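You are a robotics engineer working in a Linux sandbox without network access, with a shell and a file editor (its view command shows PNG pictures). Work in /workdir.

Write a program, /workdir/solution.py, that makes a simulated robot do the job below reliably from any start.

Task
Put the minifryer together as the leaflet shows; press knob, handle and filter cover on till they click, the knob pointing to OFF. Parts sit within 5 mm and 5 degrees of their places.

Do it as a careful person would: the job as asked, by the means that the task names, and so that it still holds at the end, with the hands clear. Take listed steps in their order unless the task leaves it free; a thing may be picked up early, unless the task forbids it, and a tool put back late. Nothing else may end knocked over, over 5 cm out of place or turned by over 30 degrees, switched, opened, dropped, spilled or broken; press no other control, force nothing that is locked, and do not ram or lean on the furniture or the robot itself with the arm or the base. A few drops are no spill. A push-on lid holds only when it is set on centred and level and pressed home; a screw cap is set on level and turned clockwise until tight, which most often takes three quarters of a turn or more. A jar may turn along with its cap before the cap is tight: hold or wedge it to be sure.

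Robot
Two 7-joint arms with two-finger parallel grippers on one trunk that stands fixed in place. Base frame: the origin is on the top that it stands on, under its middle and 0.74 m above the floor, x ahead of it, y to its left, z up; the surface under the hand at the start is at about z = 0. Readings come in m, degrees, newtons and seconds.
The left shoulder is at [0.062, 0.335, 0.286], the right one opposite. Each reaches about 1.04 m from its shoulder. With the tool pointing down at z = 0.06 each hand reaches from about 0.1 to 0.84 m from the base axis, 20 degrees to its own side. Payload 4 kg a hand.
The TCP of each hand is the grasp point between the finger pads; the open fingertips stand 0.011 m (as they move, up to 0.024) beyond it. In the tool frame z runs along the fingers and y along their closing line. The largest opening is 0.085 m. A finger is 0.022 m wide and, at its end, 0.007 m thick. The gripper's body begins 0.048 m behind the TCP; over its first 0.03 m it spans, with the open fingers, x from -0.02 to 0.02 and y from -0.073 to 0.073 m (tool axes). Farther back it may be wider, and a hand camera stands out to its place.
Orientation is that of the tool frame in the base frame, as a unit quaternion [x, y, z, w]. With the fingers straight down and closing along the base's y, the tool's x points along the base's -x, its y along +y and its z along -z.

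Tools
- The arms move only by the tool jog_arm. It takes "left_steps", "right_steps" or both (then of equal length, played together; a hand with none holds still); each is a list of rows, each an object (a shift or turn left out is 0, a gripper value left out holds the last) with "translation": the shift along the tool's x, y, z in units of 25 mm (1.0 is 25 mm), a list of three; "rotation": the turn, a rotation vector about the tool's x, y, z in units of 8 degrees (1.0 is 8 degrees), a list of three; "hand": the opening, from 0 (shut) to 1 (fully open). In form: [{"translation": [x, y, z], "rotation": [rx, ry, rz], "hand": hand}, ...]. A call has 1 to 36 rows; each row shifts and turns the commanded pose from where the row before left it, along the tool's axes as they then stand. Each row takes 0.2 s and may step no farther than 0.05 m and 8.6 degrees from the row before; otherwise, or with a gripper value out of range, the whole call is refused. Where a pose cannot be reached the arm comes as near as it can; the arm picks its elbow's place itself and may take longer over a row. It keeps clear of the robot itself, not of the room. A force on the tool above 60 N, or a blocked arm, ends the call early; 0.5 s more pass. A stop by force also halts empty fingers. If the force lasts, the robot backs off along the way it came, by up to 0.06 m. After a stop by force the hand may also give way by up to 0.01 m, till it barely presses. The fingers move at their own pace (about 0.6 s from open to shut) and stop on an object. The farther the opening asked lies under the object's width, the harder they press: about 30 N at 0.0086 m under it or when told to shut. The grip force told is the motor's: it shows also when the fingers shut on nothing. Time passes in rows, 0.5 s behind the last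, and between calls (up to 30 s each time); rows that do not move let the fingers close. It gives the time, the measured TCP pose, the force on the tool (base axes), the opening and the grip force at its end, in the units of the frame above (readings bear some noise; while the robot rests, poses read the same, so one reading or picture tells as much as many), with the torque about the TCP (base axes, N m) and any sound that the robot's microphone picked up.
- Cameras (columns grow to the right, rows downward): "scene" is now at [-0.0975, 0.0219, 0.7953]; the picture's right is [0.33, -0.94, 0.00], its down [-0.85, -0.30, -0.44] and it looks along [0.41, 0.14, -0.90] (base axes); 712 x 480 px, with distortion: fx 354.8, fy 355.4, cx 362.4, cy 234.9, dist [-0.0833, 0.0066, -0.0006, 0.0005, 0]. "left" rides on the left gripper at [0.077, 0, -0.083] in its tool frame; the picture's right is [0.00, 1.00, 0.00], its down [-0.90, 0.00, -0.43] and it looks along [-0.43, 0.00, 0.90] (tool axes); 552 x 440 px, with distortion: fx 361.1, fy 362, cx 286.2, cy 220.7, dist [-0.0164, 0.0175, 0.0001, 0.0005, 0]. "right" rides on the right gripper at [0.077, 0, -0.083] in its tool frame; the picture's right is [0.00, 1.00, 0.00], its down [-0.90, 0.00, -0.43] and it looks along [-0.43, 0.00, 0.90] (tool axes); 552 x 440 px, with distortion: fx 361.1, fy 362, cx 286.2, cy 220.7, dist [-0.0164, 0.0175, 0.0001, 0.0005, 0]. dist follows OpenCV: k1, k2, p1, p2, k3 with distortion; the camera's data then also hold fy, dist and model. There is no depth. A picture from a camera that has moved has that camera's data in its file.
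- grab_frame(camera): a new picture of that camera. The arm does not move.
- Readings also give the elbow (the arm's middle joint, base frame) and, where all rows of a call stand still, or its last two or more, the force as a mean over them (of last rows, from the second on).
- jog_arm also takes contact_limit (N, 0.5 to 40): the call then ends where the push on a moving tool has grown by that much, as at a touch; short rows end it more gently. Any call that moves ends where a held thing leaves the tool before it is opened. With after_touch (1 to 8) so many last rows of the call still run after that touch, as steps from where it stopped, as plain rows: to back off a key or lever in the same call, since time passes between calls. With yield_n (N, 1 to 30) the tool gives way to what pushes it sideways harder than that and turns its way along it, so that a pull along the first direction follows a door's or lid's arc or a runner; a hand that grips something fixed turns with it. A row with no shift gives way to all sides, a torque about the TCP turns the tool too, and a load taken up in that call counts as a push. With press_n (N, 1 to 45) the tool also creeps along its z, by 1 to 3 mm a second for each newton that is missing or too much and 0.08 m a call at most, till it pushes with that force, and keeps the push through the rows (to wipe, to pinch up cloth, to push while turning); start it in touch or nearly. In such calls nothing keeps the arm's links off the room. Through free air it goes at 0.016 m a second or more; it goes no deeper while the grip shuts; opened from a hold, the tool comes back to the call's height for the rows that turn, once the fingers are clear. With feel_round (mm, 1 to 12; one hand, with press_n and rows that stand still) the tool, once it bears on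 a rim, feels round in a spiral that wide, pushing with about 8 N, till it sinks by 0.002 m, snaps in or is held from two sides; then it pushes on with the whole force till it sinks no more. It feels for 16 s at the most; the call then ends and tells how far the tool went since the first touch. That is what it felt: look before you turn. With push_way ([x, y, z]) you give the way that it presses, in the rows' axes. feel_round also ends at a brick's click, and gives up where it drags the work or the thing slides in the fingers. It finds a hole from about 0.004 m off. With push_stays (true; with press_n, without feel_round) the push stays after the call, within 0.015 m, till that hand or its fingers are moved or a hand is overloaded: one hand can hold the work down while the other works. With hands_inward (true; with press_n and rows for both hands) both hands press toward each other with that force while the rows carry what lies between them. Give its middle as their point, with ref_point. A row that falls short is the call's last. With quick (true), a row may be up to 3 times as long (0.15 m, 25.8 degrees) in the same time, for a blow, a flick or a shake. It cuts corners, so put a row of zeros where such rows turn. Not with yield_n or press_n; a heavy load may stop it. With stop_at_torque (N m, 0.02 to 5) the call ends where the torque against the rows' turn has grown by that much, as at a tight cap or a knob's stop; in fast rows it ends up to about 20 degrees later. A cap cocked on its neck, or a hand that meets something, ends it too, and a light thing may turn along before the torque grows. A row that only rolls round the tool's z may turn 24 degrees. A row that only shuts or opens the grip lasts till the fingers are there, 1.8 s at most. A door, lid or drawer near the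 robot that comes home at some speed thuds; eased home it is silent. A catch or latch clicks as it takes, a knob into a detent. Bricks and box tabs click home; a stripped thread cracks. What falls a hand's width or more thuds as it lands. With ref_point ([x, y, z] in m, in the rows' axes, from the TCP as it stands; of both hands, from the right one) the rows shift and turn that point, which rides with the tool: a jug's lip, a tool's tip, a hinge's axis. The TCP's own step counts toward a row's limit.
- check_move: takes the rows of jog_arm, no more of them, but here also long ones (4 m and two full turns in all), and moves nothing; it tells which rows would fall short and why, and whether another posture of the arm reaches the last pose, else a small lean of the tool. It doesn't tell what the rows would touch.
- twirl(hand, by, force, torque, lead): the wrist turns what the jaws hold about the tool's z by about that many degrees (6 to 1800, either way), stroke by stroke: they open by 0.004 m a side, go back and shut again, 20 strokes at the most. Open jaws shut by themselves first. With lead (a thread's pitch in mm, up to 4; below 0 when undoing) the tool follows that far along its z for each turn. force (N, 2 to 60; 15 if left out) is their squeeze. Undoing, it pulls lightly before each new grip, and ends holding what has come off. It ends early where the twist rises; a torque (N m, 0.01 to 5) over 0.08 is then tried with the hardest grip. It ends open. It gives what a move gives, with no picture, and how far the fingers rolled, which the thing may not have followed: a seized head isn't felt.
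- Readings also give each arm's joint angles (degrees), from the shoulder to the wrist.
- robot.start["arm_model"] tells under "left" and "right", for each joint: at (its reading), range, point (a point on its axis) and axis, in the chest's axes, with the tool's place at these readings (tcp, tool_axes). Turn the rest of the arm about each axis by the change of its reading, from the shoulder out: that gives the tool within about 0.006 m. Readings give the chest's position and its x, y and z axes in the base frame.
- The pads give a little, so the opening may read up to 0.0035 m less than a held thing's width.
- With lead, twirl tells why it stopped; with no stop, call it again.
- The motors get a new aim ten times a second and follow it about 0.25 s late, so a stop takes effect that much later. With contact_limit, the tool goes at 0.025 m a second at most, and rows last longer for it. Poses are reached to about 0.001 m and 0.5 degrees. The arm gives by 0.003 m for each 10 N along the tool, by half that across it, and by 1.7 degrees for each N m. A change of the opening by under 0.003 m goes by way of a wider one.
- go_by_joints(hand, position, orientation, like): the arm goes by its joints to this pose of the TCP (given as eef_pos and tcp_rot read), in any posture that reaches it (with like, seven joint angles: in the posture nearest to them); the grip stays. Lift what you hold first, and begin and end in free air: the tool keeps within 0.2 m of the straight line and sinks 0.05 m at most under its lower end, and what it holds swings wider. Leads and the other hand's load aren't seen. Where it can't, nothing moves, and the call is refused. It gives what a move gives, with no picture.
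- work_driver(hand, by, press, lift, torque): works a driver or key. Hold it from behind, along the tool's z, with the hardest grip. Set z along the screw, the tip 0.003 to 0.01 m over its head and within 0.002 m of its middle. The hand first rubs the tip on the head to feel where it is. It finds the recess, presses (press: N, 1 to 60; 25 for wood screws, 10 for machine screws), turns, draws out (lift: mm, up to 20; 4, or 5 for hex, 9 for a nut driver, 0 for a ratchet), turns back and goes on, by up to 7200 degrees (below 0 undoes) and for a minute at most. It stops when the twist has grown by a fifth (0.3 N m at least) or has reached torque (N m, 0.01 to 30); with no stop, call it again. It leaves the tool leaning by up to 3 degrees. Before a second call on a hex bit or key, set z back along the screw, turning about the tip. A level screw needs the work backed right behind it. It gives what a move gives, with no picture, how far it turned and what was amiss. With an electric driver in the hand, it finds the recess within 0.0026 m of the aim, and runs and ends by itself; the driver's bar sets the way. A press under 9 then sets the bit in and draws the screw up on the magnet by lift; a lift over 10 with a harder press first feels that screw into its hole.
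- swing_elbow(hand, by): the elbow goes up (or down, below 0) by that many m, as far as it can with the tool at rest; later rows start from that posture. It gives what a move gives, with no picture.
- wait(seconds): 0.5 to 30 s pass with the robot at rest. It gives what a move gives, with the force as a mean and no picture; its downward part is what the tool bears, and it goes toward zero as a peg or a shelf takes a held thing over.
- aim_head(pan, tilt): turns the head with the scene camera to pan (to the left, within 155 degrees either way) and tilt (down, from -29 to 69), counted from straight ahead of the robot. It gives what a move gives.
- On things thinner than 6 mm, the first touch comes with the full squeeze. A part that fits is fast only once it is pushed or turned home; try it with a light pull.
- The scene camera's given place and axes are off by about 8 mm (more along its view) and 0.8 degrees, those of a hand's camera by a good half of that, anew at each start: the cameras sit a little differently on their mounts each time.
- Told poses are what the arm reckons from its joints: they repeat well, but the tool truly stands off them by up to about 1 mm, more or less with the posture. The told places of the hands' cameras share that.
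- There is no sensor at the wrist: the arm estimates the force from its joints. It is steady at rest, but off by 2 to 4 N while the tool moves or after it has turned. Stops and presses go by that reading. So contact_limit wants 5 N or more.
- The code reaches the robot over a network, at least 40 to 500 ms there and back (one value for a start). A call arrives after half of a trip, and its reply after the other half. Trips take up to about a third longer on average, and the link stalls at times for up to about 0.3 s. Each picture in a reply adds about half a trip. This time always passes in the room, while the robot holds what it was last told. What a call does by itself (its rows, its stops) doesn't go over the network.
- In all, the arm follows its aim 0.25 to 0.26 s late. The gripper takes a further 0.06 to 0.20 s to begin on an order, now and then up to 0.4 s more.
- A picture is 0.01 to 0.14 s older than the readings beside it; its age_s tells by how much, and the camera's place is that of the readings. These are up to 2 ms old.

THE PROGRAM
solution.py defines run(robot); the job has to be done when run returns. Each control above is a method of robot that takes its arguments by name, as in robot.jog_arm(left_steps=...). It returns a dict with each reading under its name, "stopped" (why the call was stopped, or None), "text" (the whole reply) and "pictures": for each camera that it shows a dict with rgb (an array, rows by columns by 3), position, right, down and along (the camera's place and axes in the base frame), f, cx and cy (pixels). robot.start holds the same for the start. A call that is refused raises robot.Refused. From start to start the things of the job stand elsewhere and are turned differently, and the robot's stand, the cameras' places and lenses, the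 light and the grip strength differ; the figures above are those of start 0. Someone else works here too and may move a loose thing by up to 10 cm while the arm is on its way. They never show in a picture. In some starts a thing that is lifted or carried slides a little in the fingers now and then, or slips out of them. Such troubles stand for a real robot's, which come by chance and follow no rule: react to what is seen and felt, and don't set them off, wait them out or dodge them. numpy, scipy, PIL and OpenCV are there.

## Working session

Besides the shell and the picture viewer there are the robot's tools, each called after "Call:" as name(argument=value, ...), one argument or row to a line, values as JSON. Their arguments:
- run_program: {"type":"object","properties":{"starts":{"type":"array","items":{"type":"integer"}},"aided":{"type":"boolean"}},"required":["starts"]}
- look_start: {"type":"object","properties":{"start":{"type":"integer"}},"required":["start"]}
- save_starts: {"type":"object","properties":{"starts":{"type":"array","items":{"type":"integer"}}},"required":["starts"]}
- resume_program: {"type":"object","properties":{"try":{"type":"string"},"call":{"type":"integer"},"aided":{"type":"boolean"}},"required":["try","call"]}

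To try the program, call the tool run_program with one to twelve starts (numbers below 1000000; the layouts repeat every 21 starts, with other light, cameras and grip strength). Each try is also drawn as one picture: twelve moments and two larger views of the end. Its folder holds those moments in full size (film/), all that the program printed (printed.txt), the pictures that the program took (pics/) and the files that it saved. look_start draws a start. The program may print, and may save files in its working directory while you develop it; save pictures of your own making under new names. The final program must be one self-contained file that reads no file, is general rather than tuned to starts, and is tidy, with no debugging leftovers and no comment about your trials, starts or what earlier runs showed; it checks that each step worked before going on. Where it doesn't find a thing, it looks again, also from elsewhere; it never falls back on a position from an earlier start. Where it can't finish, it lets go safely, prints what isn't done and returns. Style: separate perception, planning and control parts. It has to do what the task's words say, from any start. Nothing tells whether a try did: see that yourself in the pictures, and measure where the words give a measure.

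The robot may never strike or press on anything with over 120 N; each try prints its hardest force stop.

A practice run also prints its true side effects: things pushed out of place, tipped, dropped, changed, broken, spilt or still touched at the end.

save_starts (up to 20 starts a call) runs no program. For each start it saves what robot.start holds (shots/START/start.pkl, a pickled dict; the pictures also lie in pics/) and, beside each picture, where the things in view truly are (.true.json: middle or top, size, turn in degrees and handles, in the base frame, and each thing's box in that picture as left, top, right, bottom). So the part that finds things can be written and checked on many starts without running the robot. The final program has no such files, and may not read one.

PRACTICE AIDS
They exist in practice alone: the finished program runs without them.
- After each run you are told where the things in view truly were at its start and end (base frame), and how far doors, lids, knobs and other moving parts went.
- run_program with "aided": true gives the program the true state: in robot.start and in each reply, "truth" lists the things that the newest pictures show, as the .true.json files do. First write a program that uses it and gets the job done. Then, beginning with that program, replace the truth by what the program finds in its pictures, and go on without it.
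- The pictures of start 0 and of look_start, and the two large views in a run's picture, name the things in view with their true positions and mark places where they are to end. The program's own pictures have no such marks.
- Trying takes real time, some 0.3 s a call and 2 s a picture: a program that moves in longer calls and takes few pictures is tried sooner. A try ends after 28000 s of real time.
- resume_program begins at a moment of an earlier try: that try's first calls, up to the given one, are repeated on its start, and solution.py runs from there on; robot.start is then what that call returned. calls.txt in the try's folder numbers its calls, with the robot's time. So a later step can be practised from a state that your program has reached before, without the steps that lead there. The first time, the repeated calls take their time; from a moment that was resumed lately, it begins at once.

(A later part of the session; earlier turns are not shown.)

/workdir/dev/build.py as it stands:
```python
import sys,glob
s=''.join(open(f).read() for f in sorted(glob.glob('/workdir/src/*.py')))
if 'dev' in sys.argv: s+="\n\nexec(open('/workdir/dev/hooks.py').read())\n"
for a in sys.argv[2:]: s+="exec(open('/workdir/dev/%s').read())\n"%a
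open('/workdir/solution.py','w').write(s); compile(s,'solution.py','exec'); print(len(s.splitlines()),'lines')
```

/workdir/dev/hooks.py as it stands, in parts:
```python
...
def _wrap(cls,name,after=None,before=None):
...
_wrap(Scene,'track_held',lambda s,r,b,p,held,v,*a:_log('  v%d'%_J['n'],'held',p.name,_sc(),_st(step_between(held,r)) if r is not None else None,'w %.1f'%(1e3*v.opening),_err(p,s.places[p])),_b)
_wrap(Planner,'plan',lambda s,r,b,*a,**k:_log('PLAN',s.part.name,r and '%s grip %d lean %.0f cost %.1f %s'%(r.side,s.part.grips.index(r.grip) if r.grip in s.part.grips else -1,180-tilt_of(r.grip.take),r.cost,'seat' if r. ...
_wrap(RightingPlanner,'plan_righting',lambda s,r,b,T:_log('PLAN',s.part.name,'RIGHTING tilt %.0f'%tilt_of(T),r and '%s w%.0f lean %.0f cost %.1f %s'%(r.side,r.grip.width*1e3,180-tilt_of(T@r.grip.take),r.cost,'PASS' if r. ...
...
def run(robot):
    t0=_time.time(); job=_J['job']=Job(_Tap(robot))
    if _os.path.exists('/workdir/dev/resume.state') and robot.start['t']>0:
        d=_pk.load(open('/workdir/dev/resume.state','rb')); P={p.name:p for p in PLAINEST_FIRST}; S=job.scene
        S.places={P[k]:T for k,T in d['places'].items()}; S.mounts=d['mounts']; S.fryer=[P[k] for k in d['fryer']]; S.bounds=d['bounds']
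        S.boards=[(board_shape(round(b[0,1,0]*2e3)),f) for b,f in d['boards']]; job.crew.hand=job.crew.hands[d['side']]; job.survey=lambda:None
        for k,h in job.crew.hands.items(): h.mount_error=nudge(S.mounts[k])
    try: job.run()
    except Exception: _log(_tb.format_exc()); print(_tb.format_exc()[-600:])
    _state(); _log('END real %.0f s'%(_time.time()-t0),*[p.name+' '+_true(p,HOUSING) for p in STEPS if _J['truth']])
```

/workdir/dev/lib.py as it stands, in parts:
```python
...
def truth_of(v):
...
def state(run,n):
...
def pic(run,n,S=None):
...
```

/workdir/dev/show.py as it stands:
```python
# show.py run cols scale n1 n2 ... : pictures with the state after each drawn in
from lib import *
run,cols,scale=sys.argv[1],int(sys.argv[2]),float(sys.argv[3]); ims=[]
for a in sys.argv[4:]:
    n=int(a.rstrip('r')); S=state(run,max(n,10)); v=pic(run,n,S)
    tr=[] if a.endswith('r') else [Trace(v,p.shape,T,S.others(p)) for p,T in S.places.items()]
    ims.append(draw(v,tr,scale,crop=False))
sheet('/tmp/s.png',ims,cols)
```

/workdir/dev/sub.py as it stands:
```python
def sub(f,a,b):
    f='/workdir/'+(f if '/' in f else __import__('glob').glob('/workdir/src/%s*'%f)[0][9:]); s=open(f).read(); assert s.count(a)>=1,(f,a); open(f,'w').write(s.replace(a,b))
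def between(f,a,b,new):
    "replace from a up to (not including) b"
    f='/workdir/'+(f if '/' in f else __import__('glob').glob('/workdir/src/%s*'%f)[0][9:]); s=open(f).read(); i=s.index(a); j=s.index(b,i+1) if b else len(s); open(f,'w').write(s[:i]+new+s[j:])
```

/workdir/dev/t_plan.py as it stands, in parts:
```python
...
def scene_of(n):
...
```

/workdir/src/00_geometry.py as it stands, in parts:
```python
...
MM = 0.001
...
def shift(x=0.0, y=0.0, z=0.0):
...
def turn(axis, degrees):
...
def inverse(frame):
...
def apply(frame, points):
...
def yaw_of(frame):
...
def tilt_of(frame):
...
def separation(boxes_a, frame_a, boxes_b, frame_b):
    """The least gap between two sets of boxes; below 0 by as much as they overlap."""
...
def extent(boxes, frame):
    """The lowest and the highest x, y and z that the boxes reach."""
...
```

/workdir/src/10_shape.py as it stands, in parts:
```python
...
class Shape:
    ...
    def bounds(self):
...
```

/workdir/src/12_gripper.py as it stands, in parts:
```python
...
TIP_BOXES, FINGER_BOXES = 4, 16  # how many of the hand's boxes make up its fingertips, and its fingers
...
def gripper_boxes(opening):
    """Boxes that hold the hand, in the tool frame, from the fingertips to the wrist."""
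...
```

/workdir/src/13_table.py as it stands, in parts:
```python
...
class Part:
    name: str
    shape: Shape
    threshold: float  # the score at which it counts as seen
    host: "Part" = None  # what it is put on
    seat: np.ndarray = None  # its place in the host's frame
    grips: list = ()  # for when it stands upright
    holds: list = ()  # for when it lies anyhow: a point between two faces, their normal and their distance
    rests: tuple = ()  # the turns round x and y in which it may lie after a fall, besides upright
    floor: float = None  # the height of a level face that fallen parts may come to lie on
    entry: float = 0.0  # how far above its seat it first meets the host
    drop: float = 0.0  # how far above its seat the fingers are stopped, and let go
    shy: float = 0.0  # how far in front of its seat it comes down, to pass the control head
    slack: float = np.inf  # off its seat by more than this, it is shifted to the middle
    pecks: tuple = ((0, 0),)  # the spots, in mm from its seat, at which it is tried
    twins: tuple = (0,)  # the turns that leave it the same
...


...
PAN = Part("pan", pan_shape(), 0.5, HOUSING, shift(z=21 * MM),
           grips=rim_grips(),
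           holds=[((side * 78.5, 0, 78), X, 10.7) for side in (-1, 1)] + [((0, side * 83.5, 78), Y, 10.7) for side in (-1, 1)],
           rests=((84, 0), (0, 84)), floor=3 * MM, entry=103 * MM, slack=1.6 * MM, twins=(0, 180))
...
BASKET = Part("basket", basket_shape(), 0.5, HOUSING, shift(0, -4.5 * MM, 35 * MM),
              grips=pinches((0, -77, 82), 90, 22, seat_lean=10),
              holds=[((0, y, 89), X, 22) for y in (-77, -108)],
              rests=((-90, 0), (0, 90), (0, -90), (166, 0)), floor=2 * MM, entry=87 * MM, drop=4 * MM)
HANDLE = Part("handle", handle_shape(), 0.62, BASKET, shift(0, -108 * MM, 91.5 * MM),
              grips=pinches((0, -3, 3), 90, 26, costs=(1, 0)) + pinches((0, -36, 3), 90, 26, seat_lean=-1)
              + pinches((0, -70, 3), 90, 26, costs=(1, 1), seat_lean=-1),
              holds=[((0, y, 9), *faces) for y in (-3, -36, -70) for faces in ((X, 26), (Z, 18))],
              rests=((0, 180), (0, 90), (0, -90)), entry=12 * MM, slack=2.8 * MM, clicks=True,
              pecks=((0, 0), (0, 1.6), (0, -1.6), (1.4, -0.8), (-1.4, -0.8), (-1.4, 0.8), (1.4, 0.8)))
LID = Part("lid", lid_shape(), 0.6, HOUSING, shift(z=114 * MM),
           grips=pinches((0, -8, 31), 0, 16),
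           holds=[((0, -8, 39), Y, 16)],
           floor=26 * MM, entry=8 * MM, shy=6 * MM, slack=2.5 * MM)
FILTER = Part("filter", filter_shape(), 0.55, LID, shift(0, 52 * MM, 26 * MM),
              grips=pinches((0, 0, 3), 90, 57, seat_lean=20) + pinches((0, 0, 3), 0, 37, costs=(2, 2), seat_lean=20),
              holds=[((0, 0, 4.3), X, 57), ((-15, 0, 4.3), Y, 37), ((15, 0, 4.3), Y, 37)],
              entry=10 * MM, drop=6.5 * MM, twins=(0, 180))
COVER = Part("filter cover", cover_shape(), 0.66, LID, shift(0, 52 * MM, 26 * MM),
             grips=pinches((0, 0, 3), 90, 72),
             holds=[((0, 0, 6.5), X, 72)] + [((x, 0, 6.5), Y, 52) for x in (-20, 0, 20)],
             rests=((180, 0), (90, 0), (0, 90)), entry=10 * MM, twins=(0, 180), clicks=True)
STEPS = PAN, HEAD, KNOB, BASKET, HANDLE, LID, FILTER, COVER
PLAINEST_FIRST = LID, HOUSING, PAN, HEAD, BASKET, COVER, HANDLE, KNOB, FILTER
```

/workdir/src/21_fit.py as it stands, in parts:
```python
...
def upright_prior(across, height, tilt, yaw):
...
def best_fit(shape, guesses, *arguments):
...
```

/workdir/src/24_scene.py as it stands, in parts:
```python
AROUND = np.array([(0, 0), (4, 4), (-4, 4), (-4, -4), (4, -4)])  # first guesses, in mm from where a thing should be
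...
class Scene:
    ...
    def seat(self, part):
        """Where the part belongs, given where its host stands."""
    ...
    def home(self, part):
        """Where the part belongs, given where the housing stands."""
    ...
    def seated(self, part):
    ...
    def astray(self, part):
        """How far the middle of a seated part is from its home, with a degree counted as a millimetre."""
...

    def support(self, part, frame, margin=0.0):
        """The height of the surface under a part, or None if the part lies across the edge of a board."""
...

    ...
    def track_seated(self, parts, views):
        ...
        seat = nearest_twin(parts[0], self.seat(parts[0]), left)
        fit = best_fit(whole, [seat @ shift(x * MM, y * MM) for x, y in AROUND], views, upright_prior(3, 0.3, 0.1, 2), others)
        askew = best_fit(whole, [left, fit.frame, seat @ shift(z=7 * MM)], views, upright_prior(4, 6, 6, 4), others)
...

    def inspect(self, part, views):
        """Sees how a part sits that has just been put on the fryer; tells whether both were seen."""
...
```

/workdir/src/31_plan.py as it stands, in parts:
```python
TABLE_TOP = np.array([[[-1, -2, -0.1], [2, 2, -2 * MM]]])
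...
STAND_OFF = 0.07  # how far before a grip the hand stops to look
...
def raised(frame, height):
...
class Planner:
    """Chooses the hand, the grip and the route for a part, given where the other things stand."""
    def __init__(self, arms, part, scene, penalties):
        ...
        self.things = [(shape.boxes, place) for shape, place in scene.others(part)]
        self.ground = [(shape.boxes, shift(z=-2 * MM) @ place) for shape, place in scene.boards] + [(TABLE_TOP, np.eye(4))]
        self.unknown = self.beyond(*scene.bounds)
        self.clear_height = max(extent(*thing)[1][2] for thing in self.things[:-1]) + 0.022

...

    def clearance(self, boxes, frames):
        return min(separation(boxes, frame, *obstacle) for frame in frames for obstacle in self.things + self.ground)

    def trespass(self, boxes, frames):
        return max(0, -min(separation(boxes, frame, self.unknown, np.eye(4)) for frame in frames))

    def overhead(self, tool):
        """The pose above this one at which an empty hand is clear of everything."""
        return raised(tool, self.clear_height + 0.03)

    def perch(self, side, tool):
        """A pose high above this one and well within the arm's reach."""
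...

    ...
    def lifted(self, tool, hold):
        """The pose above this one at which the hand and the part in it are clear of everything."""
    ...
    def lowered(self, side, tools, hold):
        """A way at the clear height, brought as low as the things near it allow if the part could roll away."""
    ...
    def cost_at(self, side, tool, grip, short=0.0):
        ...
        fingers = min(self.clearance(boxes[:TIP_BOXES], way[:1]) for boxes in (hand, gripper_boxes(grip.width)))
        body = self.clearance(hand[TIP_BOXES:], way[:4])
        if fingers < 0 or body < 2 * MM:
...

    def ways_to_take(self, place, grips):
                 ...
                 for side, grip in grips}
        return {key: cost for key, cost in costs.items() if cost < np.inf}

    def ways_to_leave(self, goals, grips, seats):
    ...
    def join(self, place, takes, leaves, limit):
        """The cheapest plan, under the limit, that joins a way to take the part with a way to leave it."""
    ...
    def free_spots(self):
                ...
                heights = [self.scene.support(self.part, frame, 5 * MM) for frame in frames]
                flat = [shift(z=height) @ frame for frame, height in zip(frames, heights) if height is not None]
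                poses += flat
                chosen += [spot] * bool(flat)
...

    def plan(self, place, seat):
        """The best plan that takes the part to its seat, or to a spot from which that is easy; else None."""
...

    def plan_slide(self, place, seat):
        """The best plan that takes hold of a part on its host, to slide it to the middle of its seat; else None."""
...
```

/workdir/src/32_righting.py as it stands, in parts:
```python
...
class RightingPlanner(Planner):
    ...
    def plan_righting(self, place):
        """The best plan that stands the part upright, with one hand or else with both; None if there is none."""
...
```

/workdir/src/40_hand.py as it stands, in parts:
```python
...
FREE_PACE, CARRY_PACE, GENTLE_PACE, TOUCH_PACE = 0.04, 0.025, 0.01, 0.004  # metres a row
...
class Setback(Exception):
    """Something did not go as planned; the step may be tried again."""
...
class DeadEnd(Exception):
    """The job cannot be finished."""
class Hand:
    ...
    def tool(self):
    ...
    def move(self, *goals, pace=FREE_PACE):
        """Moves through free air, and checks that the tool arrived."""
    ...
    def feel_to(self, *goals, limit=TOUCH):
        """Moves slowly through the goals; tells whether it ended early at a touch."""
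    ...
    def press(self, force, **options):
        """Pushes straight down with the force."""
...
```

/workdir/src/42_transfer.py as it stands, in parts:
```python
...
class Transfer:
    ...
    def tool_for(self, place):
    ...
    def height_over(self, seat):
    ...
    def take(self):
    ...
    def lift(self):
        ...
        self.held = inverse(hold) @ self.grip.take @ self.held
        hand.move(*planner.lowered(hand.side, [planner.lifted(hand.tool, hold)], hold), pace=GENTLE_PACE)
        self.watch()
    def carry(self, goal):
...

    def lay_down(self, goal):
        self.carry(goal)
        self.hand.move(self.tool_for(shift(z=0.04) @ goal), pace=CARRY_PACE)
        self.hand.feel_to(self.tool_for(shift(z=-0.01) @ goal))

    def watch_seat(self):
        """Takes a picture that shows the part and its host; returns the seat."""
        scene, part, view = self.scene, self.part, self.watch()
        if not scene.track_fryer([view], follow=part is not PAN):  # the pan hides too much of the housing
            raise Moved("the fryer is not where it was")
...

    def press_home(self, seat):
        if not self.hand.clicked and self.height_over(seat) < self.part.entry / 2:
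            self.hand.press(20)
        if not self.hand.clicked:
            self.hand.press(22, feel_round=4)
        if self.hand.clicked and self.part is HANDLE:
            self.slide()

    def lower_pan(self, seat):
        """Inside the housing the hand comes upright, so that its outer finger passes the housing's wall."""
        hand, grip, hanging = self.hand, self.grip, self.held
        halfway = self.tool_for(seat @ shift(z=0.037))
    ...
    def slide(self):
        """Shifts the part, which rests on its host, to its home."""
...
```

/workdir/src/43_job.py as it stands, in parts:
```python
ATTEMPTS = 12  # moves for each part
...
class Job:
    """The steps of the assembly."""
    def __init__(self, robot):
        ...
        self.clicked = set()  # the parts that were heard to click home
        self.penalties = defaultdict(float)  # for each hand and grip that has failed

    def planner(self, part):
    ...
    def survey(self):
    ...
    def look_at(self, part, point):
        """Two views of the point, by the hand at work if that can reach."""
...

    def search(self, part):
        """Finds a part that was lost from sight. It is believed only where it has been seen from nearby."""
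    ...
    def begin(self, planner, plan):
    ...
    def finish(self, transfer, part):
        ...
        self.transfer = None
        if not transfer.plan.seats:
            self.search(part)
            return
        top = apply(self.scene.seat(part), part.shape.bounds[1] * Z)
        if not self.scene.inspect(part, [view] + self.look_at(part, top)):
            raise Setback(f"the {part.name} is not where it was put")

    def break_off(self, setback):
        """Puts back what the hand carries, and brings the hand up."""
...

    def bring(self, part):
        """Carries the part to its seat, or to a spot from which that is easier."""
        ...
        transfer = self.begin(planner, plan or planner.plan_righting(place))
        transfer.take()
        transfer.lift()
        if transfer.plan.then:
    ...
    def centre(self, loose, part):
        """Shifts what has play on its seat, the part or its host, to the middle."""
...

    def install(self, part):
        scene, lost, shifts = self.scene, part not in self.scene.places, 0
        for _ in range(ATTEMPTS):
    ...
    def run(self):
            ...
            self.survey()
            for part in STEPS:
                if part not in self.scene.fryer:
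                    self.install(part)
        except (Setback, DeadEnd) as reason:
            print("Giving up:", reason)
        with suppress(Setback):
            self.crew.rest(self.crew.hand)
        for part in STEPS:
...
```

```bash
cd /workdir/dev && grep -E "^10(2|3|4)" ../runs/028_start97/log.txt | cut -c1-175; cat > tmp.py <<'E'
from lib import *
r='028_start97'
for n in range(107,115):
    v=pic(r,n); S=state(r,n); T=truth_of(v)
    B=gripper_boxes(v.opening)
    c=[separation(B[i:i+1],v.tool,HANDLE.shape.boxes,S.places[HANDLE]) for i in range(len(B))]
    print(n,v.tool[:3,3].round(3),'z',v.tool[:3,2].round(2),'x',v.tool[:3,0].round(2),'clear %.0f box %d'%(min(c)*1e3,np.argmin(c)),[ (p.name,round(yaw_of(T[p]))) for p in (HANDLE,BASKET) if p in T], v.d['q'])
E
python tmp.py; python show.py 028_start97 4 0.7 110 111 112 113
```

```text
1022.3   v110 track filter True 0.89/0.5 (-1.7 -0.1 0.0 | 0.0 0.0 -0.6) err(-0.8 0.8 -1.0 yaw -0.2 tilt 0.0/0)
1025.7     #485 l jog_arm {'hand': 49} z 249.6 w 49.2 F [-1.7, 1.5, -1.8] G 0.0  
1029.3   v111 track filter True 0.80/1.0 (0.1 -0.3 0.5 | -0.0 0.1 0.0) err(-1.0 0.7 -0.6 yaw -0.2 tilt 0.1/0)
1034.3     #489 l jog_arm {'contact_limit': 8} z 28.8 w 49.2 F [0.2, 0.3, -0.1] G 0.1  
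1035.5   v112 track filter True 0.70/1.0 (-1.1 0.1 0.3 | 0.0 -0.2 0.3) err(-1.2 1.8 -0.3 yaw 0.2 tilt 0.1/0)
1037.7     #492 l jog_arm {'hand': 0} z 29.1 w 36.8 F [-0.5, -0.2, 0.1] G 22.9  
1044.2   v113 held filter 0.83/1.0 0.82/1.0 (-0.2 -0.6 0.2 | -0.4 0.0 -0.1) w 36.8 err(-1.0 0.7 -0.5 yaw -0.3 tilt 0.6/1)
107 [0.341 0.241 0.248] z [ 0.  0. -1.] x [ 0.23 -0.97 -0.  ] clear 95 box 1 [('handle', -77), ('basket', -77)] [16.6, 2.3, -0.8, 115.7, 0.1, 62.0, 59.2]
108 [0.356 0.198 0.339] z [ 0.  0. -1.] x [ 0.18 -0.98  0.  ] clear 185 box 1 [('handle', -77), ('basket', -77)] [19.9, 2.1, -4.1, 98.4, 0.2, 79.4, 55.7]
109 [0.39  0.228 0.34 ] z [-0.  0. -1.] x [ 0.94 -0.34 -0.  ] clear 184 box 1 [('handle', -77), ('basket', -77)] [18.0, 5.0, 1.0, 95.2, -0.1, 79.8, 3.0]
110 [0.117 0.165 0.31 ] z [-0.12  0.48 -0.87] x [ 0.22 -0.84 -0.5 ] clear 151 box 0 [('handle', -77), ('basket', -77)] [69.1, 5.6, -4.1, 108.0, 1.6, 96.2, 1.9]
111 [0.116 0.167 0.088] z [-0.12  0.49 -0.87] x [ 0.2  -0.84 -0.5 ] clear 8 box 4 [('handle', -77), ('basket', -77)] [71.2, 30.4, -2.9, 128.1, 3.4, 51.6, -0.6]
112 [0.108 0.2   0.029] z [-0.12  0.49 -0.87] x [ 0.21 -0.84 -0.5 ] clear 11 box 19 [('handle', -77), ('basket', -77)] [71.8, 39.5, -1.2, 135.7, 3.8, 34.9, -0.4]
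113 [0.108 0.201 0.248] z [-0.12  0.49 -0.87] x [ 0.21 -0.84 -0.5 ] clear 78 box 0 [('handle', -82), ('basket', -82)] [68.6, 5.8, -4.3, 121.1, 1.8, 83.2, 2.5]
114 [0.395 0.034 0.249] z [-0.36 -0.35 -0.87] x [ 0.61  0.62 -0.5 ] clear 156 box 6 [('handle', -82), ('basket', -82)] [39.6, 29.7, 26.3, 88.2, -38.2, 84.2, -49.3]
```

View /tmp/s.png

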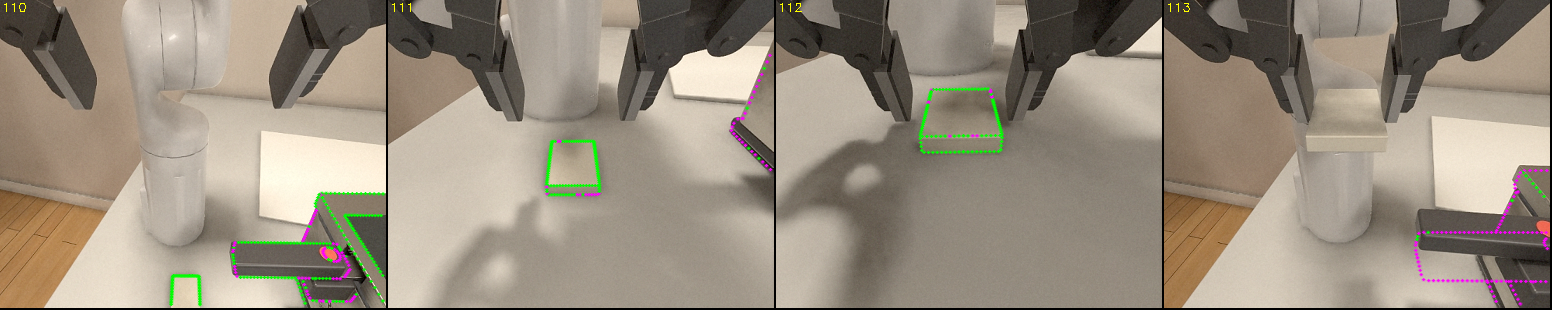

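```bash
cd /workdir/dev && cat > tmp.py <<'E'
from sub import *
# planner
sub('31','''    def perch(self, side, tool):''','''    def column(self, tool):
        """Poses on the way straight up from this one."""
        return [raised(tool, z) for z in np.linspace(tool[2, 3], self.overhead(tool)[2, 3], 8)[1:]]

    def way_out(self, tool, grip):
        """The cost of lifting the part from this tool pose, and the pose from which it goes straight up."""
        for cost, back in ((0, 0), (0.5, STAND_OFF)):
            tools = self.column(tool @ shift(z=-back))
            if min(self.clearance(gripper_boxes(grip.width), tools),
                   self.clearance(self.part.shape.boxes, tools @ inverse(grip.hold))) > 4 * MM:
                return cost, tool @ shift(z=-back)
        return 8, tool

    def perch(self, side, tool):''')
sub('31','''body = self.clearance(hand[TIP_BOXES:], way[:4])''','''body = min(self.clearance(hand[TIP_BOXES:], way[:3]), self.clearance(hand, self.column(near)))''')
sub('31','''        return {key: cost for key, cost in costs.items() if cost < np.inf}''','''        return {(side, grip): cost + self.way_out(place @ grip.take, grip)[0]
                for (side, grip), cost in costs.items() if cost < np.inf}''')
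between('31','    def clearance','    def trespass','''    def clearance(self, boxes, frames):
        """How near the boxes come to anything at these poses, up to 0.05 m."""
        corners = np.concatenate([extent(boxes, frame) for frame in frames])
        gaps = np.maximum(self.extents[:, 0] - corners.max(axis=0), corners.min(axis=0) - self.extents[:, 1])
        near = itertools.compress(self.obstacles, gaps.max(axis=1) < 0.05)
        return min([separation(boxes, frame, *obstacle) for obstacle in near for frame in frames] + [0.05])

''')
between('31','        self.ground =','        self.unknown','''        boards = [(shape.boxes, shift(z=-2 * MM) @ place) for shape, place in scene.boards]
        self.obstacles = self.things + boards + [(TABLE_TOP, np.eye(4))]
        self.extents = np.array([extent(*obstacle) for obstacle in self.obstacles])
''')
# transfer
sub('42','''        hand.move(*planner.lowered(hand.side, [planner.lifted(hand.tool, hold)], hold), pace=GENTLE_PACE)''','''        _, corner = planner.way_out(hand.tool, self.grip)
        hand.move(corner, *planner.lowered(hand.side, [planner.lifted(corner, hold)], hold), pace=GENTLE_PACE)''')
between('42','    def lay_down','    def watch_seat','''    def lay_down(self, goal):
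        tool = self.tool_for(goal)
        _, corner = self.planner.way_out(tool, self.grip)
        self.carry(corner @ self.held)
        self.hand.move(raised(corner, tool[2, 3] + 0.04), pace=CARRY_PACE)
        self.hand.feel_to(shift(z=-0.01) @ tool)

''')
sub('42','''follow=part is not PAN):  # the pan hides too much of the housing''','''follow=part not in (PAN, BASKET)):  # these two hide too much of it''')
between('42','    def press_home','    def lower_pan','''    def press_home(self, seat):
        hand, part = self.hand, self.part
        entered = self.height_over(seat) < part.entry / 2
        if not hand.clicked and entered:
            hand.press(20)
        if not hand.clicked and (entered or part is not HANDLE):  # on top of its stud, the handle would drag the basket
            hand.press(22, feel_round=4)
        if hand.clicked and part is HANDLE:
            self.slide()

''')
sub('13','''pecks=((0, 0), (0, 1.6), (0, -1.6), (1.4, -0.8), (-1.4, -0.8), (-1.4, 0.8), (1.4, 0.8)))''','''pecks=sorted(itertools.product((0, 1.8, -1.8), (0, 1.8, -1.8, 3.6, -3.6)), key=np.linalg.norm))''')
sub('13','    pecks: tuple = ((0, 0),)','    pecks: list = ((0, 0),)')
sub('13','costs=(1, 0)','costs=(5, 0)')
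sub('24','''        fit = best_fit(whole, [seat @ shift(x * MM, y * MM) for x, y in AROUND], views, upright_prior(3, 0.3, 0.1, 2), others)''','''        guesses = [seat @ shift(x * MM, y * MM) for x, y in AROUND] + [seat @ turn(Z, yaw) for yaw in (-5, 5)]
        fit = best_fit(whole, guesses, views, upright_prior(3, 0.3, 0.1, 2), others)''')
# job
between('43','''        if not transfer.plan.seats:
            self.search(part)''','    def break_off','''        if not transfer.plan.seats:
            self.search(part)
        elif not self.inspect(part, view):
            raise Setback(f"the {part.name} is not where it was put")

''')
sub('43','''    def search(self, part):''','''    def inspect(self, part, *views):
        """Sees how the part sits on the fryer; tells whether it is there."""
        top = apply(self.scene.seat(part), part.shape.bounds[1] * Z)
        return self.scene.inspect(part, [*views, *self.look_at(part, top)])

    def search(self, part):''')
sub('43','''    def install(self, part):
        scene, lost, shifts = self.scene, part not in self.scene.places, 0''','''    def install(self, part, lost):
        scene, shifts = self.scene, 0''')
between('43','''            for part in STEPS:
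                if part not''','''        except (Setback, DeadEnd)''','''            for part in STEPS:
                if part not in self.scene.fryer:
                    self.install(part, lost=part not in self.scene.places)
            for part in HANDLE, COVER:  # they ride on loose parts, which a later step may have shifted
                self.scene.fryer.remove(part)
                self.install(part, lost=not self.inspect(part))
''')
E
python tmp.py; cat t_plan.py; grep -n "ground" ../src/3*.py
```

```text
from surv import *
P={k:globals()[k.upper()] for k in NAMES}
def arms_of(n):
    s=pickle.load(open(glob.glob(f'/workdir/runs/01[456]_start{n}/start.pkl')[0],'rb')); ch=pose(np.array(s['chest axes']).T,s['chest position'])
    return {h:Arm(s['arm_model'][h],ch) for h in ('left','right')}
def scene_of(n):
    arms=arms_of(n); S=Scene({h:a.shoulder for h,a in arms.items()}); F,S.mounts,B,S.bounds=pickle.load(open(f'/workdir/dev/scenes/{n}.pkl','rb'))
    S.places={P[k]:T for k,T in F.items()}; S.boards=[(board_shape(round(b[0,1,0]*2e3)),f) for b,f in B]; return arms,S
if __name__=='__main__':
  print([p.name for p in STEPS])
  for n in (list(map(int,sys.argv[1:])) or range(42,63)):
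    arms,S=scene_of(n); t0=time.time(); line=''
    for p in STEPS[:int(os.environ.get("N",8))]:
        line+=' |'
        for _ in range(3):
            r=Planner(arms,p,S,defaultdict(float)).plan(S.places[p],S.seat(p))
            line+=(' %s %2.0f %4.1f'%(r.side[0],180-tilt_of(r.grip.take),r.cost) if r else ' ---------')
            if not r or r.seats: break
            S.places[p]=r.goal; line+=' >'
        S.places[p]=S.seat(p); pl=Planner(arms,p,S,defaultdict(float))
        if r and len(pl.vantages(r.side,r.goal@r.grip.leave,apply(S.seat(p),p.shape.bounds[1]*Z)))<2: line+=' NOV'
        if p.slack<1 and not pl.plan_slide(S.places[p],S.seat(p)): line+=' NOS'
        S.fryer.append(p)
    print('%2d %2.0f'%(n%21,time.time()-t0),line)
../src/32_righting.py:8:    ground = extent(boxes, place)[0][2]
../src/32_righting.py:17:            if (extent(gripper_boxes(width), tool)[0][2] > ground + 2.5 * MM
```

```bash
cd /workdir/dev && (timeout 560 python t_plan.py $(seq 42 52) > /tmp/a.txt 2>&1 & timeout 560 python t_plan.py $(seq 53 62) > /tmp/b.txt 2>&1; wait); cat /tmp/a.txt /tmp/b.txt
```

```text
['pan', 'control head', 'knob', 'basket', 'handle', 'lid', 'filter', 'filter cover']
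 0 10  | l 17  0.8 | r 10  0.8 | l  0  0.2 | l  0  0.2 | r  0  0.1 | l  0  0.1 | l 10  0.5 | l 20  1.7
 1 12  | r 17  1.9 | r  0  0.2 | r  0  0.5 | l  0  0.2 | r  0  0.2 | l  0  0.1 | l 10  0.5 | l  0  0.1
 2 10  | l 23  5.1 | r 10  1.4 | l  0  0.1 | l  0  0.1 | l 30  7.1 | l  0  0.1 | r 10  0.7 | l  0  0.1
 3 14  | l 17  1.0 | r 20  2.8 | l  0  0.1 | l  0  0.1 | l 30  8.1 > l 10  0.5 | l  0  0.1 | l  0  0.2 | r 10  1.6
 4 12  | l 23  4.0 | r  0  0.2 | l  0  0.1 | l  0  0.2 | r 30  4.0 | l  0  0.2 | l  0  0.1 | l  0  0.1
 5 15  | l 23  5.7 | r 10  0.5 | r 30  8.4 > l  0  0.2 | l 10  0.5 | l 20  7.5 > r 10  0.5 | l  0  0.1 | r  0  0.2 | l 10  0.7
 6 11  | l 17  2.3 | r 20  1.6 | l  0  0.1 | l  0  0.1 | r 20  4.1 | l  0  0.1 | r 10  0.5 | l  0  0.1
 7 19  | l 17  2.9 | r  0  0.2 | l 10  1.1 | l  0  0.1 | r 10  7.0 > r 10  0.5 | l  0  0.1 | l  0  0.1 | l 10  0.5
 8 13  | l 17  3.7 | l 10  1.3 | r 20  1.6 | l  0  0.1 | l 10  6.2 > l 10  0.6 | l  0  0.1 | r 20  3.1 | l  0  0.1
 9 11  | l 17  1.7 | l  0  0.2 | l  0  0.2 | l  0  0.1 | r 10  0.5 | l  0  0.1 | l 10  0.5 | l  0  0.2
10 11  | l 17  1.3 | r  0  0.2 | r 10  0.6 | l  0  0.1 | r  0  0.2 | r  0  0.1 | l 10  0.5 | r 30  3.6
['pan', 'control head', 'knob', 'basket', 'handle', 'lid', 'filter', 'filter cover']
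11 13  | r 17  0.2 | r  0  0.1 | l  0  1.1 | l  0  0.1 | l  0  0.1 | r  0  0.1 | r 20  1.9 | r 40 10.5 > r  0  0.2
12 13  | l 23  5.4 | r 10  0.5 | l 10  0.5 | l  0  0.1 | l 10  8.6 > r 20  1.8 | l  0  0.1 | l  0  0.3 | l  0  0.1
13 29  | l 17  2.0 | l 20  1.7 | l  0  0.2 | l  0  0.1 | l 10  4.8 > l  0  0.1 | l  0  0.1 | l 30 12.7 > l  0  0.1 | l  0  0.5
14 11  | l 23  5.0 | r 10  0.7 | l  0  0.1 | l  0  0.1 | l  0  3.0 | l  0  0.1 | l  0  0.2 | r 10  1.6
15 15  | l 23  4.4 | r  0  0.1 | l 20  1.5 | l  0  0.1 | l 10  5.3 > r  0  0.3 | r  0  0.5 | l  0  0.1 | l  0  0.1
16  9  | l 17  3.5 | l 30  3.3 | l  0  0.2 | l  0  0.1 | r  0  0.3 | l  0  0.1 | l  0  0.1 | l 10  1.0
17 16  | l 17  0.9 | r 10  0.9 | l 10  0.5 | l  0  0.1 | l 20  7.1 > l  0  0.4 | l  0  0.1 | r 20  1.6 | l 10  0.5
18 15  | l 17  0.7 | l 10  1.2 | l 10  1.1 | l  0  0.1 | r  0  5.3 > l  0  0.2 | l  0  0.1 | l  0  0.1 | l 10  0.6
19 11  | l 17  1.0 | l 10  0.8 | l 10  0.4 | l  0  0.1 | r 10  1.7 | l  0  0.1 | r 10  0.4 | l 10  0.5
20 10  | l 23  3.9 | r  0  0.1 | l  0  0.1 | l  0  0.2 | l 10  1.2 | l  0  0.1 | l  0  0.2 | r 10  0.8
```

```bash
cd /workdir && python dev/build.py dev
```

```text
2118 lines
```

Call:
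run_program(
  starts=[97,107],
  aided=true,
)

```text
start 97: the program ran to its end; ended at 1050 s after 513 calls; force stops 0; side effects: none; picture: runs/029_start97/film.png
truly, at the start (base frame, m): minifryer housing middle [0.352, 0.245, 0.062], turned -77.0 degrees; oil pan middle [0.178, 0.637, 0.057], turned -53.0 degrees; control head middle [0.562, -0.231, 0.083], turned 92.0 degrees; small fry basket middle [0.46, 0.493, 0.06], turned -180.0 degrees; minifryer lid middle [0.363, 0.022, 0.034], turned 4.0 degrees; grease filter middle [0.106, 0.211, 0.005], turned 104.0 degrees; heat knob middle [0.213, -0.173, 0.019], turned 52.0 degrees; basket handle middle [0.308, 0.403, 0.017], turned 106.0 degrees; filter cover middle [0.173, -0.046, 0.012], turned 19.0 degrees; blue prep board middle [0.365, -0.071, 0.004], turned -90.0 degrees; minifryer leaflet middle [0.645, 0.234, 0.133], turned -90.0 degrees
truly, at the end (base frame, m): minifryer housing middle [0.352, 0.245, 0.062], turned -77.0 degrees; oil pan middle [0.349, 0.244, 0.071], turned -77.0 degrees; control head middle [0.385, 0.253, 0.105], turned -77.0 degrees; small fry basket middle [0.316, 0.236, 0.087], turned -77.0 degrees; minifryer lid middle [0.348, 0.243, 0.14], turned -77.0 degrees; heat knob middle [0.459, 0.27, 0.186], turned -78.0 degrees; basket handle middle [0.203, 0.21, 0.136], turned -77.0 degrees; filter cover middle [0.399, 0.255, 0.147], turned 103.0 degrees
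Trying again: the left arm was stopped: stopped in row 20 (left hand): the held thing left the tool; the commanded pose is now the measured one
Trying again: the knob is not where it was
Trying again: no hand can bring the filter to its place

start 107: the program ran to its end; ended at 842 s after 407 calls; force stops 0; side effects: none; picture: runs/029_start107/film.png
truly, at the start (base frame, m): minifryer housing middle [0.382, 0.205, 0.062], turned -87.0 degrees; oil pan middle [0.206, 0.584, 0.058], turned 67.0 degrees; control head middle [0.52, -0.298, 0.082], turned 9.0 degrees; small fry basket middle [0.435, 0.539, 0.06], turned 8.0 degrees; minifryer lid middle [0.374, -0.042, 0.034], turned 158.0 degrees; grease filter middle [0.115, 0.014, 0.005], turned -90.0 degrees; heat knob middle [0.267, -0.221, 0.019], turned -120.0 degrees; basket handle middle [0.16, 0.262, 0.009], turned -42.0 degrees; filter cover middle [0.187, -0.087, 0.013], turned 32.0 degrees; blue prep board middle [0.365, -0.071, 0.004], turned -90.0 degrees; minifryer leaflet middle [0.65, 0.36, 0.133], turned -90.0 degrees
truly, at the end (base frame, m): minifryer housing middle [0.382, 0.205, 0.062], turned -87.0 degrees; oil pan middle [0.377, 0.203, 0.071], turned 93.0 degrees; control head middle [0.415, 0.207, 0.105], turned -87.0 degrees; small fry basket middle [0.344, 0.203, 0.086], turned -87.0 degrees; minifryer lid middle [0.379, 0.205, 0.14], turned -87.0 degrees; heat knob middle [0.49, 0.211, 0.187], turned -88.0 degrees; basket handle middle [0.229, 0.197, 0.136], turned -87.0 degrees; filter cover middle [0.431, 0.208, 0.147], turned 93.0 degrees
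Trying again: the left arm was stopped: stopped in row 13 (left hand): the held thing left the tool; the commanded pose is now the measured one
```

```bash
cd /workdir/dev; python ev.py '029_*'; python t_snap.py '029_*' handle; awk '/DONE lid/,/DONE filter /' ../runs/029_start97/log.txt | cut -c1-150 | head -12; tail -12 ../runs/029_start97/log.txt | cut -c1-150
```

```text
107 | pan L1/23 c5.4 ctr | head R15/10 c1.3 | knob L5/0 c0.1 v38 slid 3/1 | basket L5/0 c0.1 431.2 !SLIP! | basket L16/0 c0.1 | handle L13/30 c7.5 | lid L5/0 c0.1 | filter R4/10 c0.7 | cover L16/0 c0.2 => worst 2.2 mm 1 deg
97 | pan L9/17 c1.6 154.6 !SLIP! | pan L6/17 c1.3 ctr | head L14/20 c1.7 v32 slid 20/1 v33 slid 6/1 | knob L16/0 c0.2 377.4 !the knob is not where it was! | knob L5/0 c0.3 | basket L16/0 c0.1 | handle L26/10 c4.8 RELAY | handle L16/0 c0.1 | lid L16/0 c0.1 | filter None | filter RIGHTING tilt 0 None 758.0 !no hand can bring the filter to its place! | filter L24/30 c13.0 RELAY | filter L5/0 c0.1 | cover L5/0 c0.5 ctr => worst 2.0 mm 1 deg
handle
107 [l13 d156*]; 97 [l16 d153*]; 
 758.0 DONE lid (1.0 1.0 -0.8 | -0.0 0.2 -0.1) TRUE(1 1 0 yaw 0 tilt 0)
 758.0 PLAN filter None
 758.0 PLAN filter RIGHTING tilt 0 None
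 758.0 SETBACK no hand can bring the filter to its place
 787.7   v92 track_fryer housing True 0.79/0.7 0.79/0.7 (-0.4 -0.1 0.4 | 0.0 0.0 0.1) err(-1.3 0.4 0.7 yaw 0.3 tilt 0.1/0)
 787.7   v92 find_fallen filter 0.77/1.5 at [ 0.105  0.212 -0.   ] tilt 1 0.77/1.5 0.76/1.5 0.76/1.5  
 787.7   v92 accept filter False 0.76/1.5  err(-1.0 0.8 -0.6 yaw -0.2 tilt 0.0/0)
 787.7 PLAN filter left grip 24 lean 30 cost 13.0 RELAY
 805.3   v93 track filter True 0.88/0.5 (-0.2 -0.2 -0.0 | 0.0 0.0 0.2) err(-0.8 0.6 -0.6 yaw 0.0 tilt 0.0/0)
 808.6     #373 l jog_arm {'hand': 49} z 249.4 w 49.2 F [-1.7, 1.6, 0.7] G 0.1  
 812.0   v94 track filter True 0.77/1.0 (-0.6 0.3 0.3 | -0.0 -0.2 -0.1) err(-0.9 -0.0 -0.3 yaw -0.1 tilt 0.2/0)
 816.8     #377 l jog_arm {'contact_limit': 8} z 28.7 w 49.2 F [2.7, -0.1, -0.2] G 0.1  
1035.6   v127 track_seated basket True 0.86/0.6 0.86/0.6 0.86/0.6 (0.6 -0.7 -0.0 | 0.0 0.0 -0.1) err(-1.1 -0.1 0.9 yaw 0.4 tilt 0.0/0)
1035.6   v127 track_fryer housing True 0.80/1.0 0.80/1.0 (-0.0 0.0 0.0 | 0.0 0.0 -0.0) err(-0.9 -0.0 1.0 yaw 0.2 tilt 0.2/0)
1035.6   v127 track_seated basket True 0.87/0.6 0.86/0.6 0.86/0.6 (0.0 -0.0 -0.0 | -0.0 -0.0 -0.0) err(-1.1 -0.1 0.9 yaw 0.4 tilt 0.0/0)
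1035.6 DONE handle (0.8 0.7 -0.2 | 0.1 -0.2 0.2) TRUE(1 0 1 yaw 0 tilt 0)
1045.6   v129 track_fryer housing True 0.75/1.6 0.75/1.6 (0.4 0.3 0.2 | -0.0 0.0 -0.1) err(-0.5 -0.3 1.2 yaw 0.1 tilt 0.1/0)
1045.6   v129 track lid True 0.81/0.9 (-0.3 0.1 0.3 | 0.4 -0.1 0.3) err(-0.3 -0.1 0.2 yaw 0.1 tilt 0.2/0)
1045.6   v129 track_seated filter cover True 0.84/2.0 0.84/2.0 0.84/2.0 (-0.4 -0.5 1.2 | -0.0 0.1 -0.4) err(-0.6 -0.5 0.3 yaw -0.5 tilt 0.0/0)
1045.6   v129 track_fryer housing True 0.77/1.5 0.77/1.5 (0.0 0.0 0.0 | -0.0 -0.0 -0.0) err(-0.4 -0.3 1.3 yaw 0.1 tilt 0.1/0)
1045.6   v129 track lid True 0.82/0.9 (0.1 0.1 0.2 | 0.2 -0.1 -0.0) err(-0.2 -0.1 0.4 yaw 0.0 tilt 0.2/0)
1045.6   v129 track_seated filter cover True 0.84/2.0 0.84/2.0 0.84/2.0 (-0.1 -0.1 0.2 | -0.0 0.0 0.1) err(-0.5 -0.5 0.5 yaw -0.5 tilt 0.1/0)
1045.6 DONE filter cover (1.0 0.4 -0.3 | 0.0 -0.0 -0.6) TRUE(1 1 0 yaw -0 tilt 0)
1050.4 END real 846 s pan TRUE(0 1 -0 yaw 0 tilt 0) control head TRUE(-0 2 -0 yaw 0 tilt 1) knob TRUE(-0 1 1 yaw -1 tilt 1) basket TRUE(1 0 -0 yaw 0 t
```

```bash
cd /workdir/dev && cat > tmp.py <<'E'
from t_plan import *
for n in range(42,63):
    arms,S=scene_of(n); line=''
    H=S.home(HANDLE); shadow=HANDLE.shape.bounds[None]+np.outer((-1,1),Z)
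    for p in (LID,FILTER,COVER):
        d=separation(shadow,H,p.shape.boxes,S.places[p])
        line+=' %s %.0f'%(p.name,d*1e3)
        if d<0.09:
            S2=copy(S); S2.places=dict(S.places)
            for q in STEPS[:4]: S2.places[q]=S.home(q)
            r=Planner(arms,p,S2,defaultdict(float)).plan(S.places[p],S.home(p))
            line+=' [%s]'%(r and '%s %.0f %.1f %s'%(r.side,180-tilt_of(r.grip.take),r.cost,r.seats))
    print(n%21,line)
E
python tmp.py
```

```text
0  lid 141 filter 131 filter cover 434
1  lid 136 filter 200 filter cover 197
2  lid 119 filter 140 filter cover 229
3  lid 187 filter 253 filter cover 61 [right 10 1.6 True]
4  lid 120 filter 303 filter cover 159
5  lid 187 filter 146 filter cover 357
6  lid 148 filter 171 filter cover 376
7  lid 134 filter 133 filter cover 61 [right 10 0.5 True]
8  lid 152 filter 112 filter cover 335
9  lid 138 filter 103 filter cover 267
10  lid 162 filter 83 [left 10 0.5 True] filter cover 208
11  lid 148 filter 330 filter cover 161
12  lid 151 filter 221 filter cover 322
13  lid 107 filter 28 [right 10 6.0 True] filter cover 202
14  lid 143 filter 383 filter cover 3 [right 0 0.3 True]
15  lid 174 filter 80 [left 0 0.1 True] filter cover 304
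16  lid 137 filter 332 filter cover 508
17  lid 146 filter 29 [right 10 0.5 True] filter cover 166
18  lid 132 filter 386 filter cover 367
19  lid 207 filter 94 filter cover 223
20  lid 213 filter 328 filter cover 496
```

```bash
cd /workdir/dev && cat > tmp.py <<'E'
from sub import *
sub('24','''    def support(self, part''','''    def overhung(self, part, place):
        """Whether a part that lies there would be under the handle, or nearly, when its own turn comes."""
        shadow = HANDLE.shape.bounds[None] + np.outer((-1, 1), Z)
        return part in AFTER_HANDLE and separation(shadow, self.home(HANDLE), part.shape.boxes, place) < 0.045

    def support(self, part''')
sub('13','''PLAINEST_FIRST =''','''AFTER_HANDLE = STEPS[STEPS.index(HANDLE) + 1:]
PLAINEST_FIRST =''')
sub('31','''                flat = [shift(z=height) @ frame for frame, height in zip(frames, heights) if height is not None]''','''                flat = [shift(z=height) @ frame for frame, height in zip(frames, heights)
                        if height is not None and not self.scene.overhung(self.part, frame)]''')
sub('31','''    def plan_slide(self''','''    def plan_aside(self, place):
        """The best plan that lays the part down where there is room; else None."""
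        takes = self.ways_to_take(place, itertools.product(self.arms, self.part.grips))
        return self.join(place, takes, self.ways_to_leave(self.free_spots, sorted(takes, key=takes.get)[:6], False), np.inf)

    def plan_slide(self''')
between('43','    def install(self','''        except (Setback, DeadEnd)''','''    def lay_aside(self, part):
        """Takes the part from where the handle will overhang it; tells whether nothing was left to do."""
        planner, place = self.planner(part), self.scene.places[part]
        plan = self.scene.overhung(part, place) and planner.plan_aside(place)
        if plan:
            self.bring(planner, plan)
        return not plan

    def install(self, part):
        """Makes the next move that brings the part home; tells whether nothing was left to do."""
        scene, planner, place = self.scene, self.planner(part), self.scene.places[part]
        loose = [one for one in (part, part.host) if scene.astray(one) > one.slack + self.shifts[part] * 0.4 * MM]
        if not (part in self.clicked if part.clicks else scene.seated(part)):
            plan = planner.plan(place, scene.seat(part)) if tilt_of(place) < 30 else None
            self.bring(planner, plan or planner.plan_righting(place))
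        elif loose and self.shifts[part] < 4:
            self.shifts[part] += 1
            self.centre(loose[0], part)
        else:
            scene.fryer.append(part)
        return part in scene.fryer

    def repeat(self, move, part, lost=False):
        """Repeats a move till nothing is left to do. After a setback, the part is looked for anew."""
        for _ in range(ATTEMPTS):
            try:
                if lost or part not in self.scene.places:
                    self.search(part)
                    lost = False
                if move(part):
                    return
            except Setback as setback:
                print("Trying again:", setback)
                self.break_off(setback)
                lost = True
        raise DeadEnd(f"the {part.name} could not be fitted")

    def assemble(self):
        for part in STEPS:
            for later in AFTER_HANDLE if part is HANDLE else ():
                self.repeat(self.lay_aside, later)
            self.repeat(self.install, part)
        for part in HANDLE, COVER:  # they ride on loose parts, which a later step may have shifted
            self.scene.fryer.remove(part)
            self.repeat(self.install, part, lost=not self.inspect(part))

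    def run(self):
        try:
            self.survey()
            self.assemble()
''')
between('43','    def bring(self','''        transfer.take()
        transfer.lift()''','''    def bring(self, planner, plan):
        """Carries a part to its seat, or to a spot from which that is easier."""
        part, transfer = planner.part, self.begin(planner, plan)
''')
sub('43','''        self.penalties = default''','''        self.shifts = defaultdict(int)  # how often each part has been shifted to the middle
        self.penalties = default''')
sub('dev/hooks.py','''_wrap(Planner,'plan',lambda''','''_rp=Job.repeat
Job.repeat=lambda s,m,p,**k:None if p in s.scene.fryer else _rp(s,m,p,**k)
for _n in ('plan','plan_aside'): _wrap(Planner,_n,lambda''')
sub('dev/hooks.py','''S.bounds=d['bounds']
''','''S.bounds=d['bounds']; job.clicked={p for p in S.fryer if p.clicks}
''')
sub('dev/t_plan.py','''        line+=' |'
''','''        line+=' |'
        for q in AFTER_HANDLE if p is HANDLE else ():
            if S.overhung(q,S.places[q]):
                r=Planner(arms,q,S,defaultdict(float)).plan_aside(S.places[q]); line+=' ASIDE %s'%(r and '%s %.1f'%(r.side[0],r.cost))
                if r: S.places[q]=r.goal
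''')
E
python tmp.py; python t_plan.py 55 56 59; cat ../src/43_job.py | sed -n 95,125p
```

```text
['pan', 'control head', 'knob', 'basket', 'handle', 'lid', 'filter', 'filter cover']
13 24  | l 17  2.0 | l 20  1.7 | l  0  0.2 | l  0  0.1 | ASIDE r 3.3 l 10  4.9 > l  0  0.2 | l  0  0.1 | l  0  0.1 | l  0  0.5
14 17  | l 23  5.0 | r 10  0.7 | l  0  0.1 | l  0  0.1 | ASIDE r 0.2 l  0  3.0 | l  0  0.1 | l  0  0.2 | r  0  0.4
17 23  | l 17  0.9 | r 10  0.9 | l 10  0.5 | l  0  0.1 | ASIDE r 0.5 r 20  7.0 > l  0  0.4 | l  0  0.1 | r 10  0.6 | l 10  0.5
        plan = giver.plan.then
        taker = Transfer(self.crew.hands[plan.side], giver.planner, plan)
        giver.carry(giver.plan.goal)
        giver.watch()
        try:
            taker.take_over(giver)
        except Setback:
            taker.stand_back()
            raise
        self.transfer, self.crew.hand = taker, taker.hand
        giver.stand_back()
        taker.watch()
        return taker

    def bring(self, planner, plan):
        """Carries a part to its seat, or to a spot from which that is easier."""
        part, transfer = planner.part, self.begin(planner, plan)
        transfer.take()
        transfer.lift()
        if transfer.plan.then:
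            transfer = self.pass_on(transfer)
        if transfer.plan.seats:
            transfer.insert()
            self.clicked |= {part} if part.clicks else set()
        else:
            transfer.lay_down(transfer.plan.goal)
        self.finish(transfer, part)

    def centre(self, loose, part):
        """Shifts what has play on its seat, the part or its host, to the middle."""
        planner = self.planner(loose)
```

```bash
cd /workdir && python dev/build.py && (python -m pyflakes solution.py 2>&1 | head); python dev/build.py dev
```

```text
2145 lines
python3.13: No module named pyflakes
2148 lines
```

Call:
run_program(
  starts=[98,118],
  aided=true,
)

```text
start 98: the program ran to its end; ended at 796 s after 411 calls; force stops 0; side effects: none; picture: runs/030_start98/film.png
truly, at the start (base frame, m): minifryer housing middle [0.358, 0.221, 0.062], turned -91.0 degrees; oil pan middle [0.256, 0.626, 0.058], turned -110.0 degrees; control head middle [0.495, -0.266, 0.083], turned 72.0 degrees; small fry basket middle [0.441, 0.496, 0.06], turned 177.0 degrees; minifryer lid middle [0.419, -0.01, 0.034], turned -89.0 degrees; grease filter middle [0.162, -0.202, 0.009], turned 104.0 degrees; heat knob middle [0.264, -0.054, 0.019], turned -179.0 degrees; basket handle middle [0.291, 0.405, 0.017], turned -126.0 degrees; filter cover middle [0.146, 0.173, 0.007], turned 26.0 degrees; minifryer leaflet middle [0.65, 0.263, 0.133], turned -91.0 degrees; blue prep board middle [0.351, -0.082, 0.004], turned -89.0 degrees; white prep board middle [0.348, 0.533, 0.004], turned -93.0 degrees
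truly, at the end (base frame, m): minifryer housing middle [0.358, 0.221, 0.062], turned -91.0 degrees; oil pan middle [0.355, 0.221, 0.071], turned -91.0 degrees; control head middle [0.392, 0.221, 0.105], turned -91.0 degrees; small fry basket middle [0.321, 0.222, 0.087], turned -91.0 degrees; minifryer lid middle [0.355, 0.221, 0.14], turned -92.0 degrees; heat knob middle [0.468, 0.219, 0.186], turned -91.0 degrees; basket handle middle [0.205, 0.224, 0.136], turned -91.0 degrees; filter cover middle [0.407, 0.219, 0.147], turned -92.0 degrees

start 118: the program ran to its end; ended at 1166 s after 644 calls; force stops 0; side effects: none; picture: runs/030_start118/film.png
truly, at the start (base frame, m): minifryer housing middle [0.352, 0.245, 0.062], turned -77.0 degrees; oil pan middle [0.178, 0.637, 0.057], turned -53.0 degrees; control head middle [0.562, -0.231, 0.083], turned 92.0 degrees; small fry basket middle [0.46, 0.493, 0.06], turned -180.0 degrees; minifryer lid middle [0.363, 0.022, 0.034], turned 4.0 degrees; grease filter middle [0.106, 0.211, 0.005], turned 104.0 degrees; heat knob middle [0.213, -0.173, 0.019], turned 52.0 degrees; basket handle middle [0.308, 0.403, 0.017], turned 106.0 degrees; filter cover middle [0.173, -0.046, 0.012], turned 19.0 degrees; minifryer leaflet middle [0.645, 0.234, 0.133], turned -90.0 degrees; blue prep board middle [0.365, -0.071, 0.004], turned -90.0 degrees; white prep board middle [0.365, 0.524, 0.004], turned -90.0 degrees
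truly, at the end (base frame, m): minifryer housing middle [0.353, 0.241, 0.062], turned -77.0 degrees; oil pan middle [0.348, 0.24, 0.071], turned 103.0 degrees; control head middle [0.385, 0.249, 0.105], turned -76.0 degrees; small fry basket middle [0.317, 0.231, 0.087], turned -78.0 degrees; minifryer lid middle [0.347, 0.24, 0.14], turned -76.0 degrees; heat knob middle [0.458, 0.266, 0.186], turned -77.0 degrees; basket handle middle [0.204, 0.206, 0.136], turned -77.0 degrees; filter cover middle [0.398, 0.253, 0.147], turned 104.0 degrees
Trying again: the pan would not go home
Trying again: the pan is not where it was
Trying again: the pan would not go home
```

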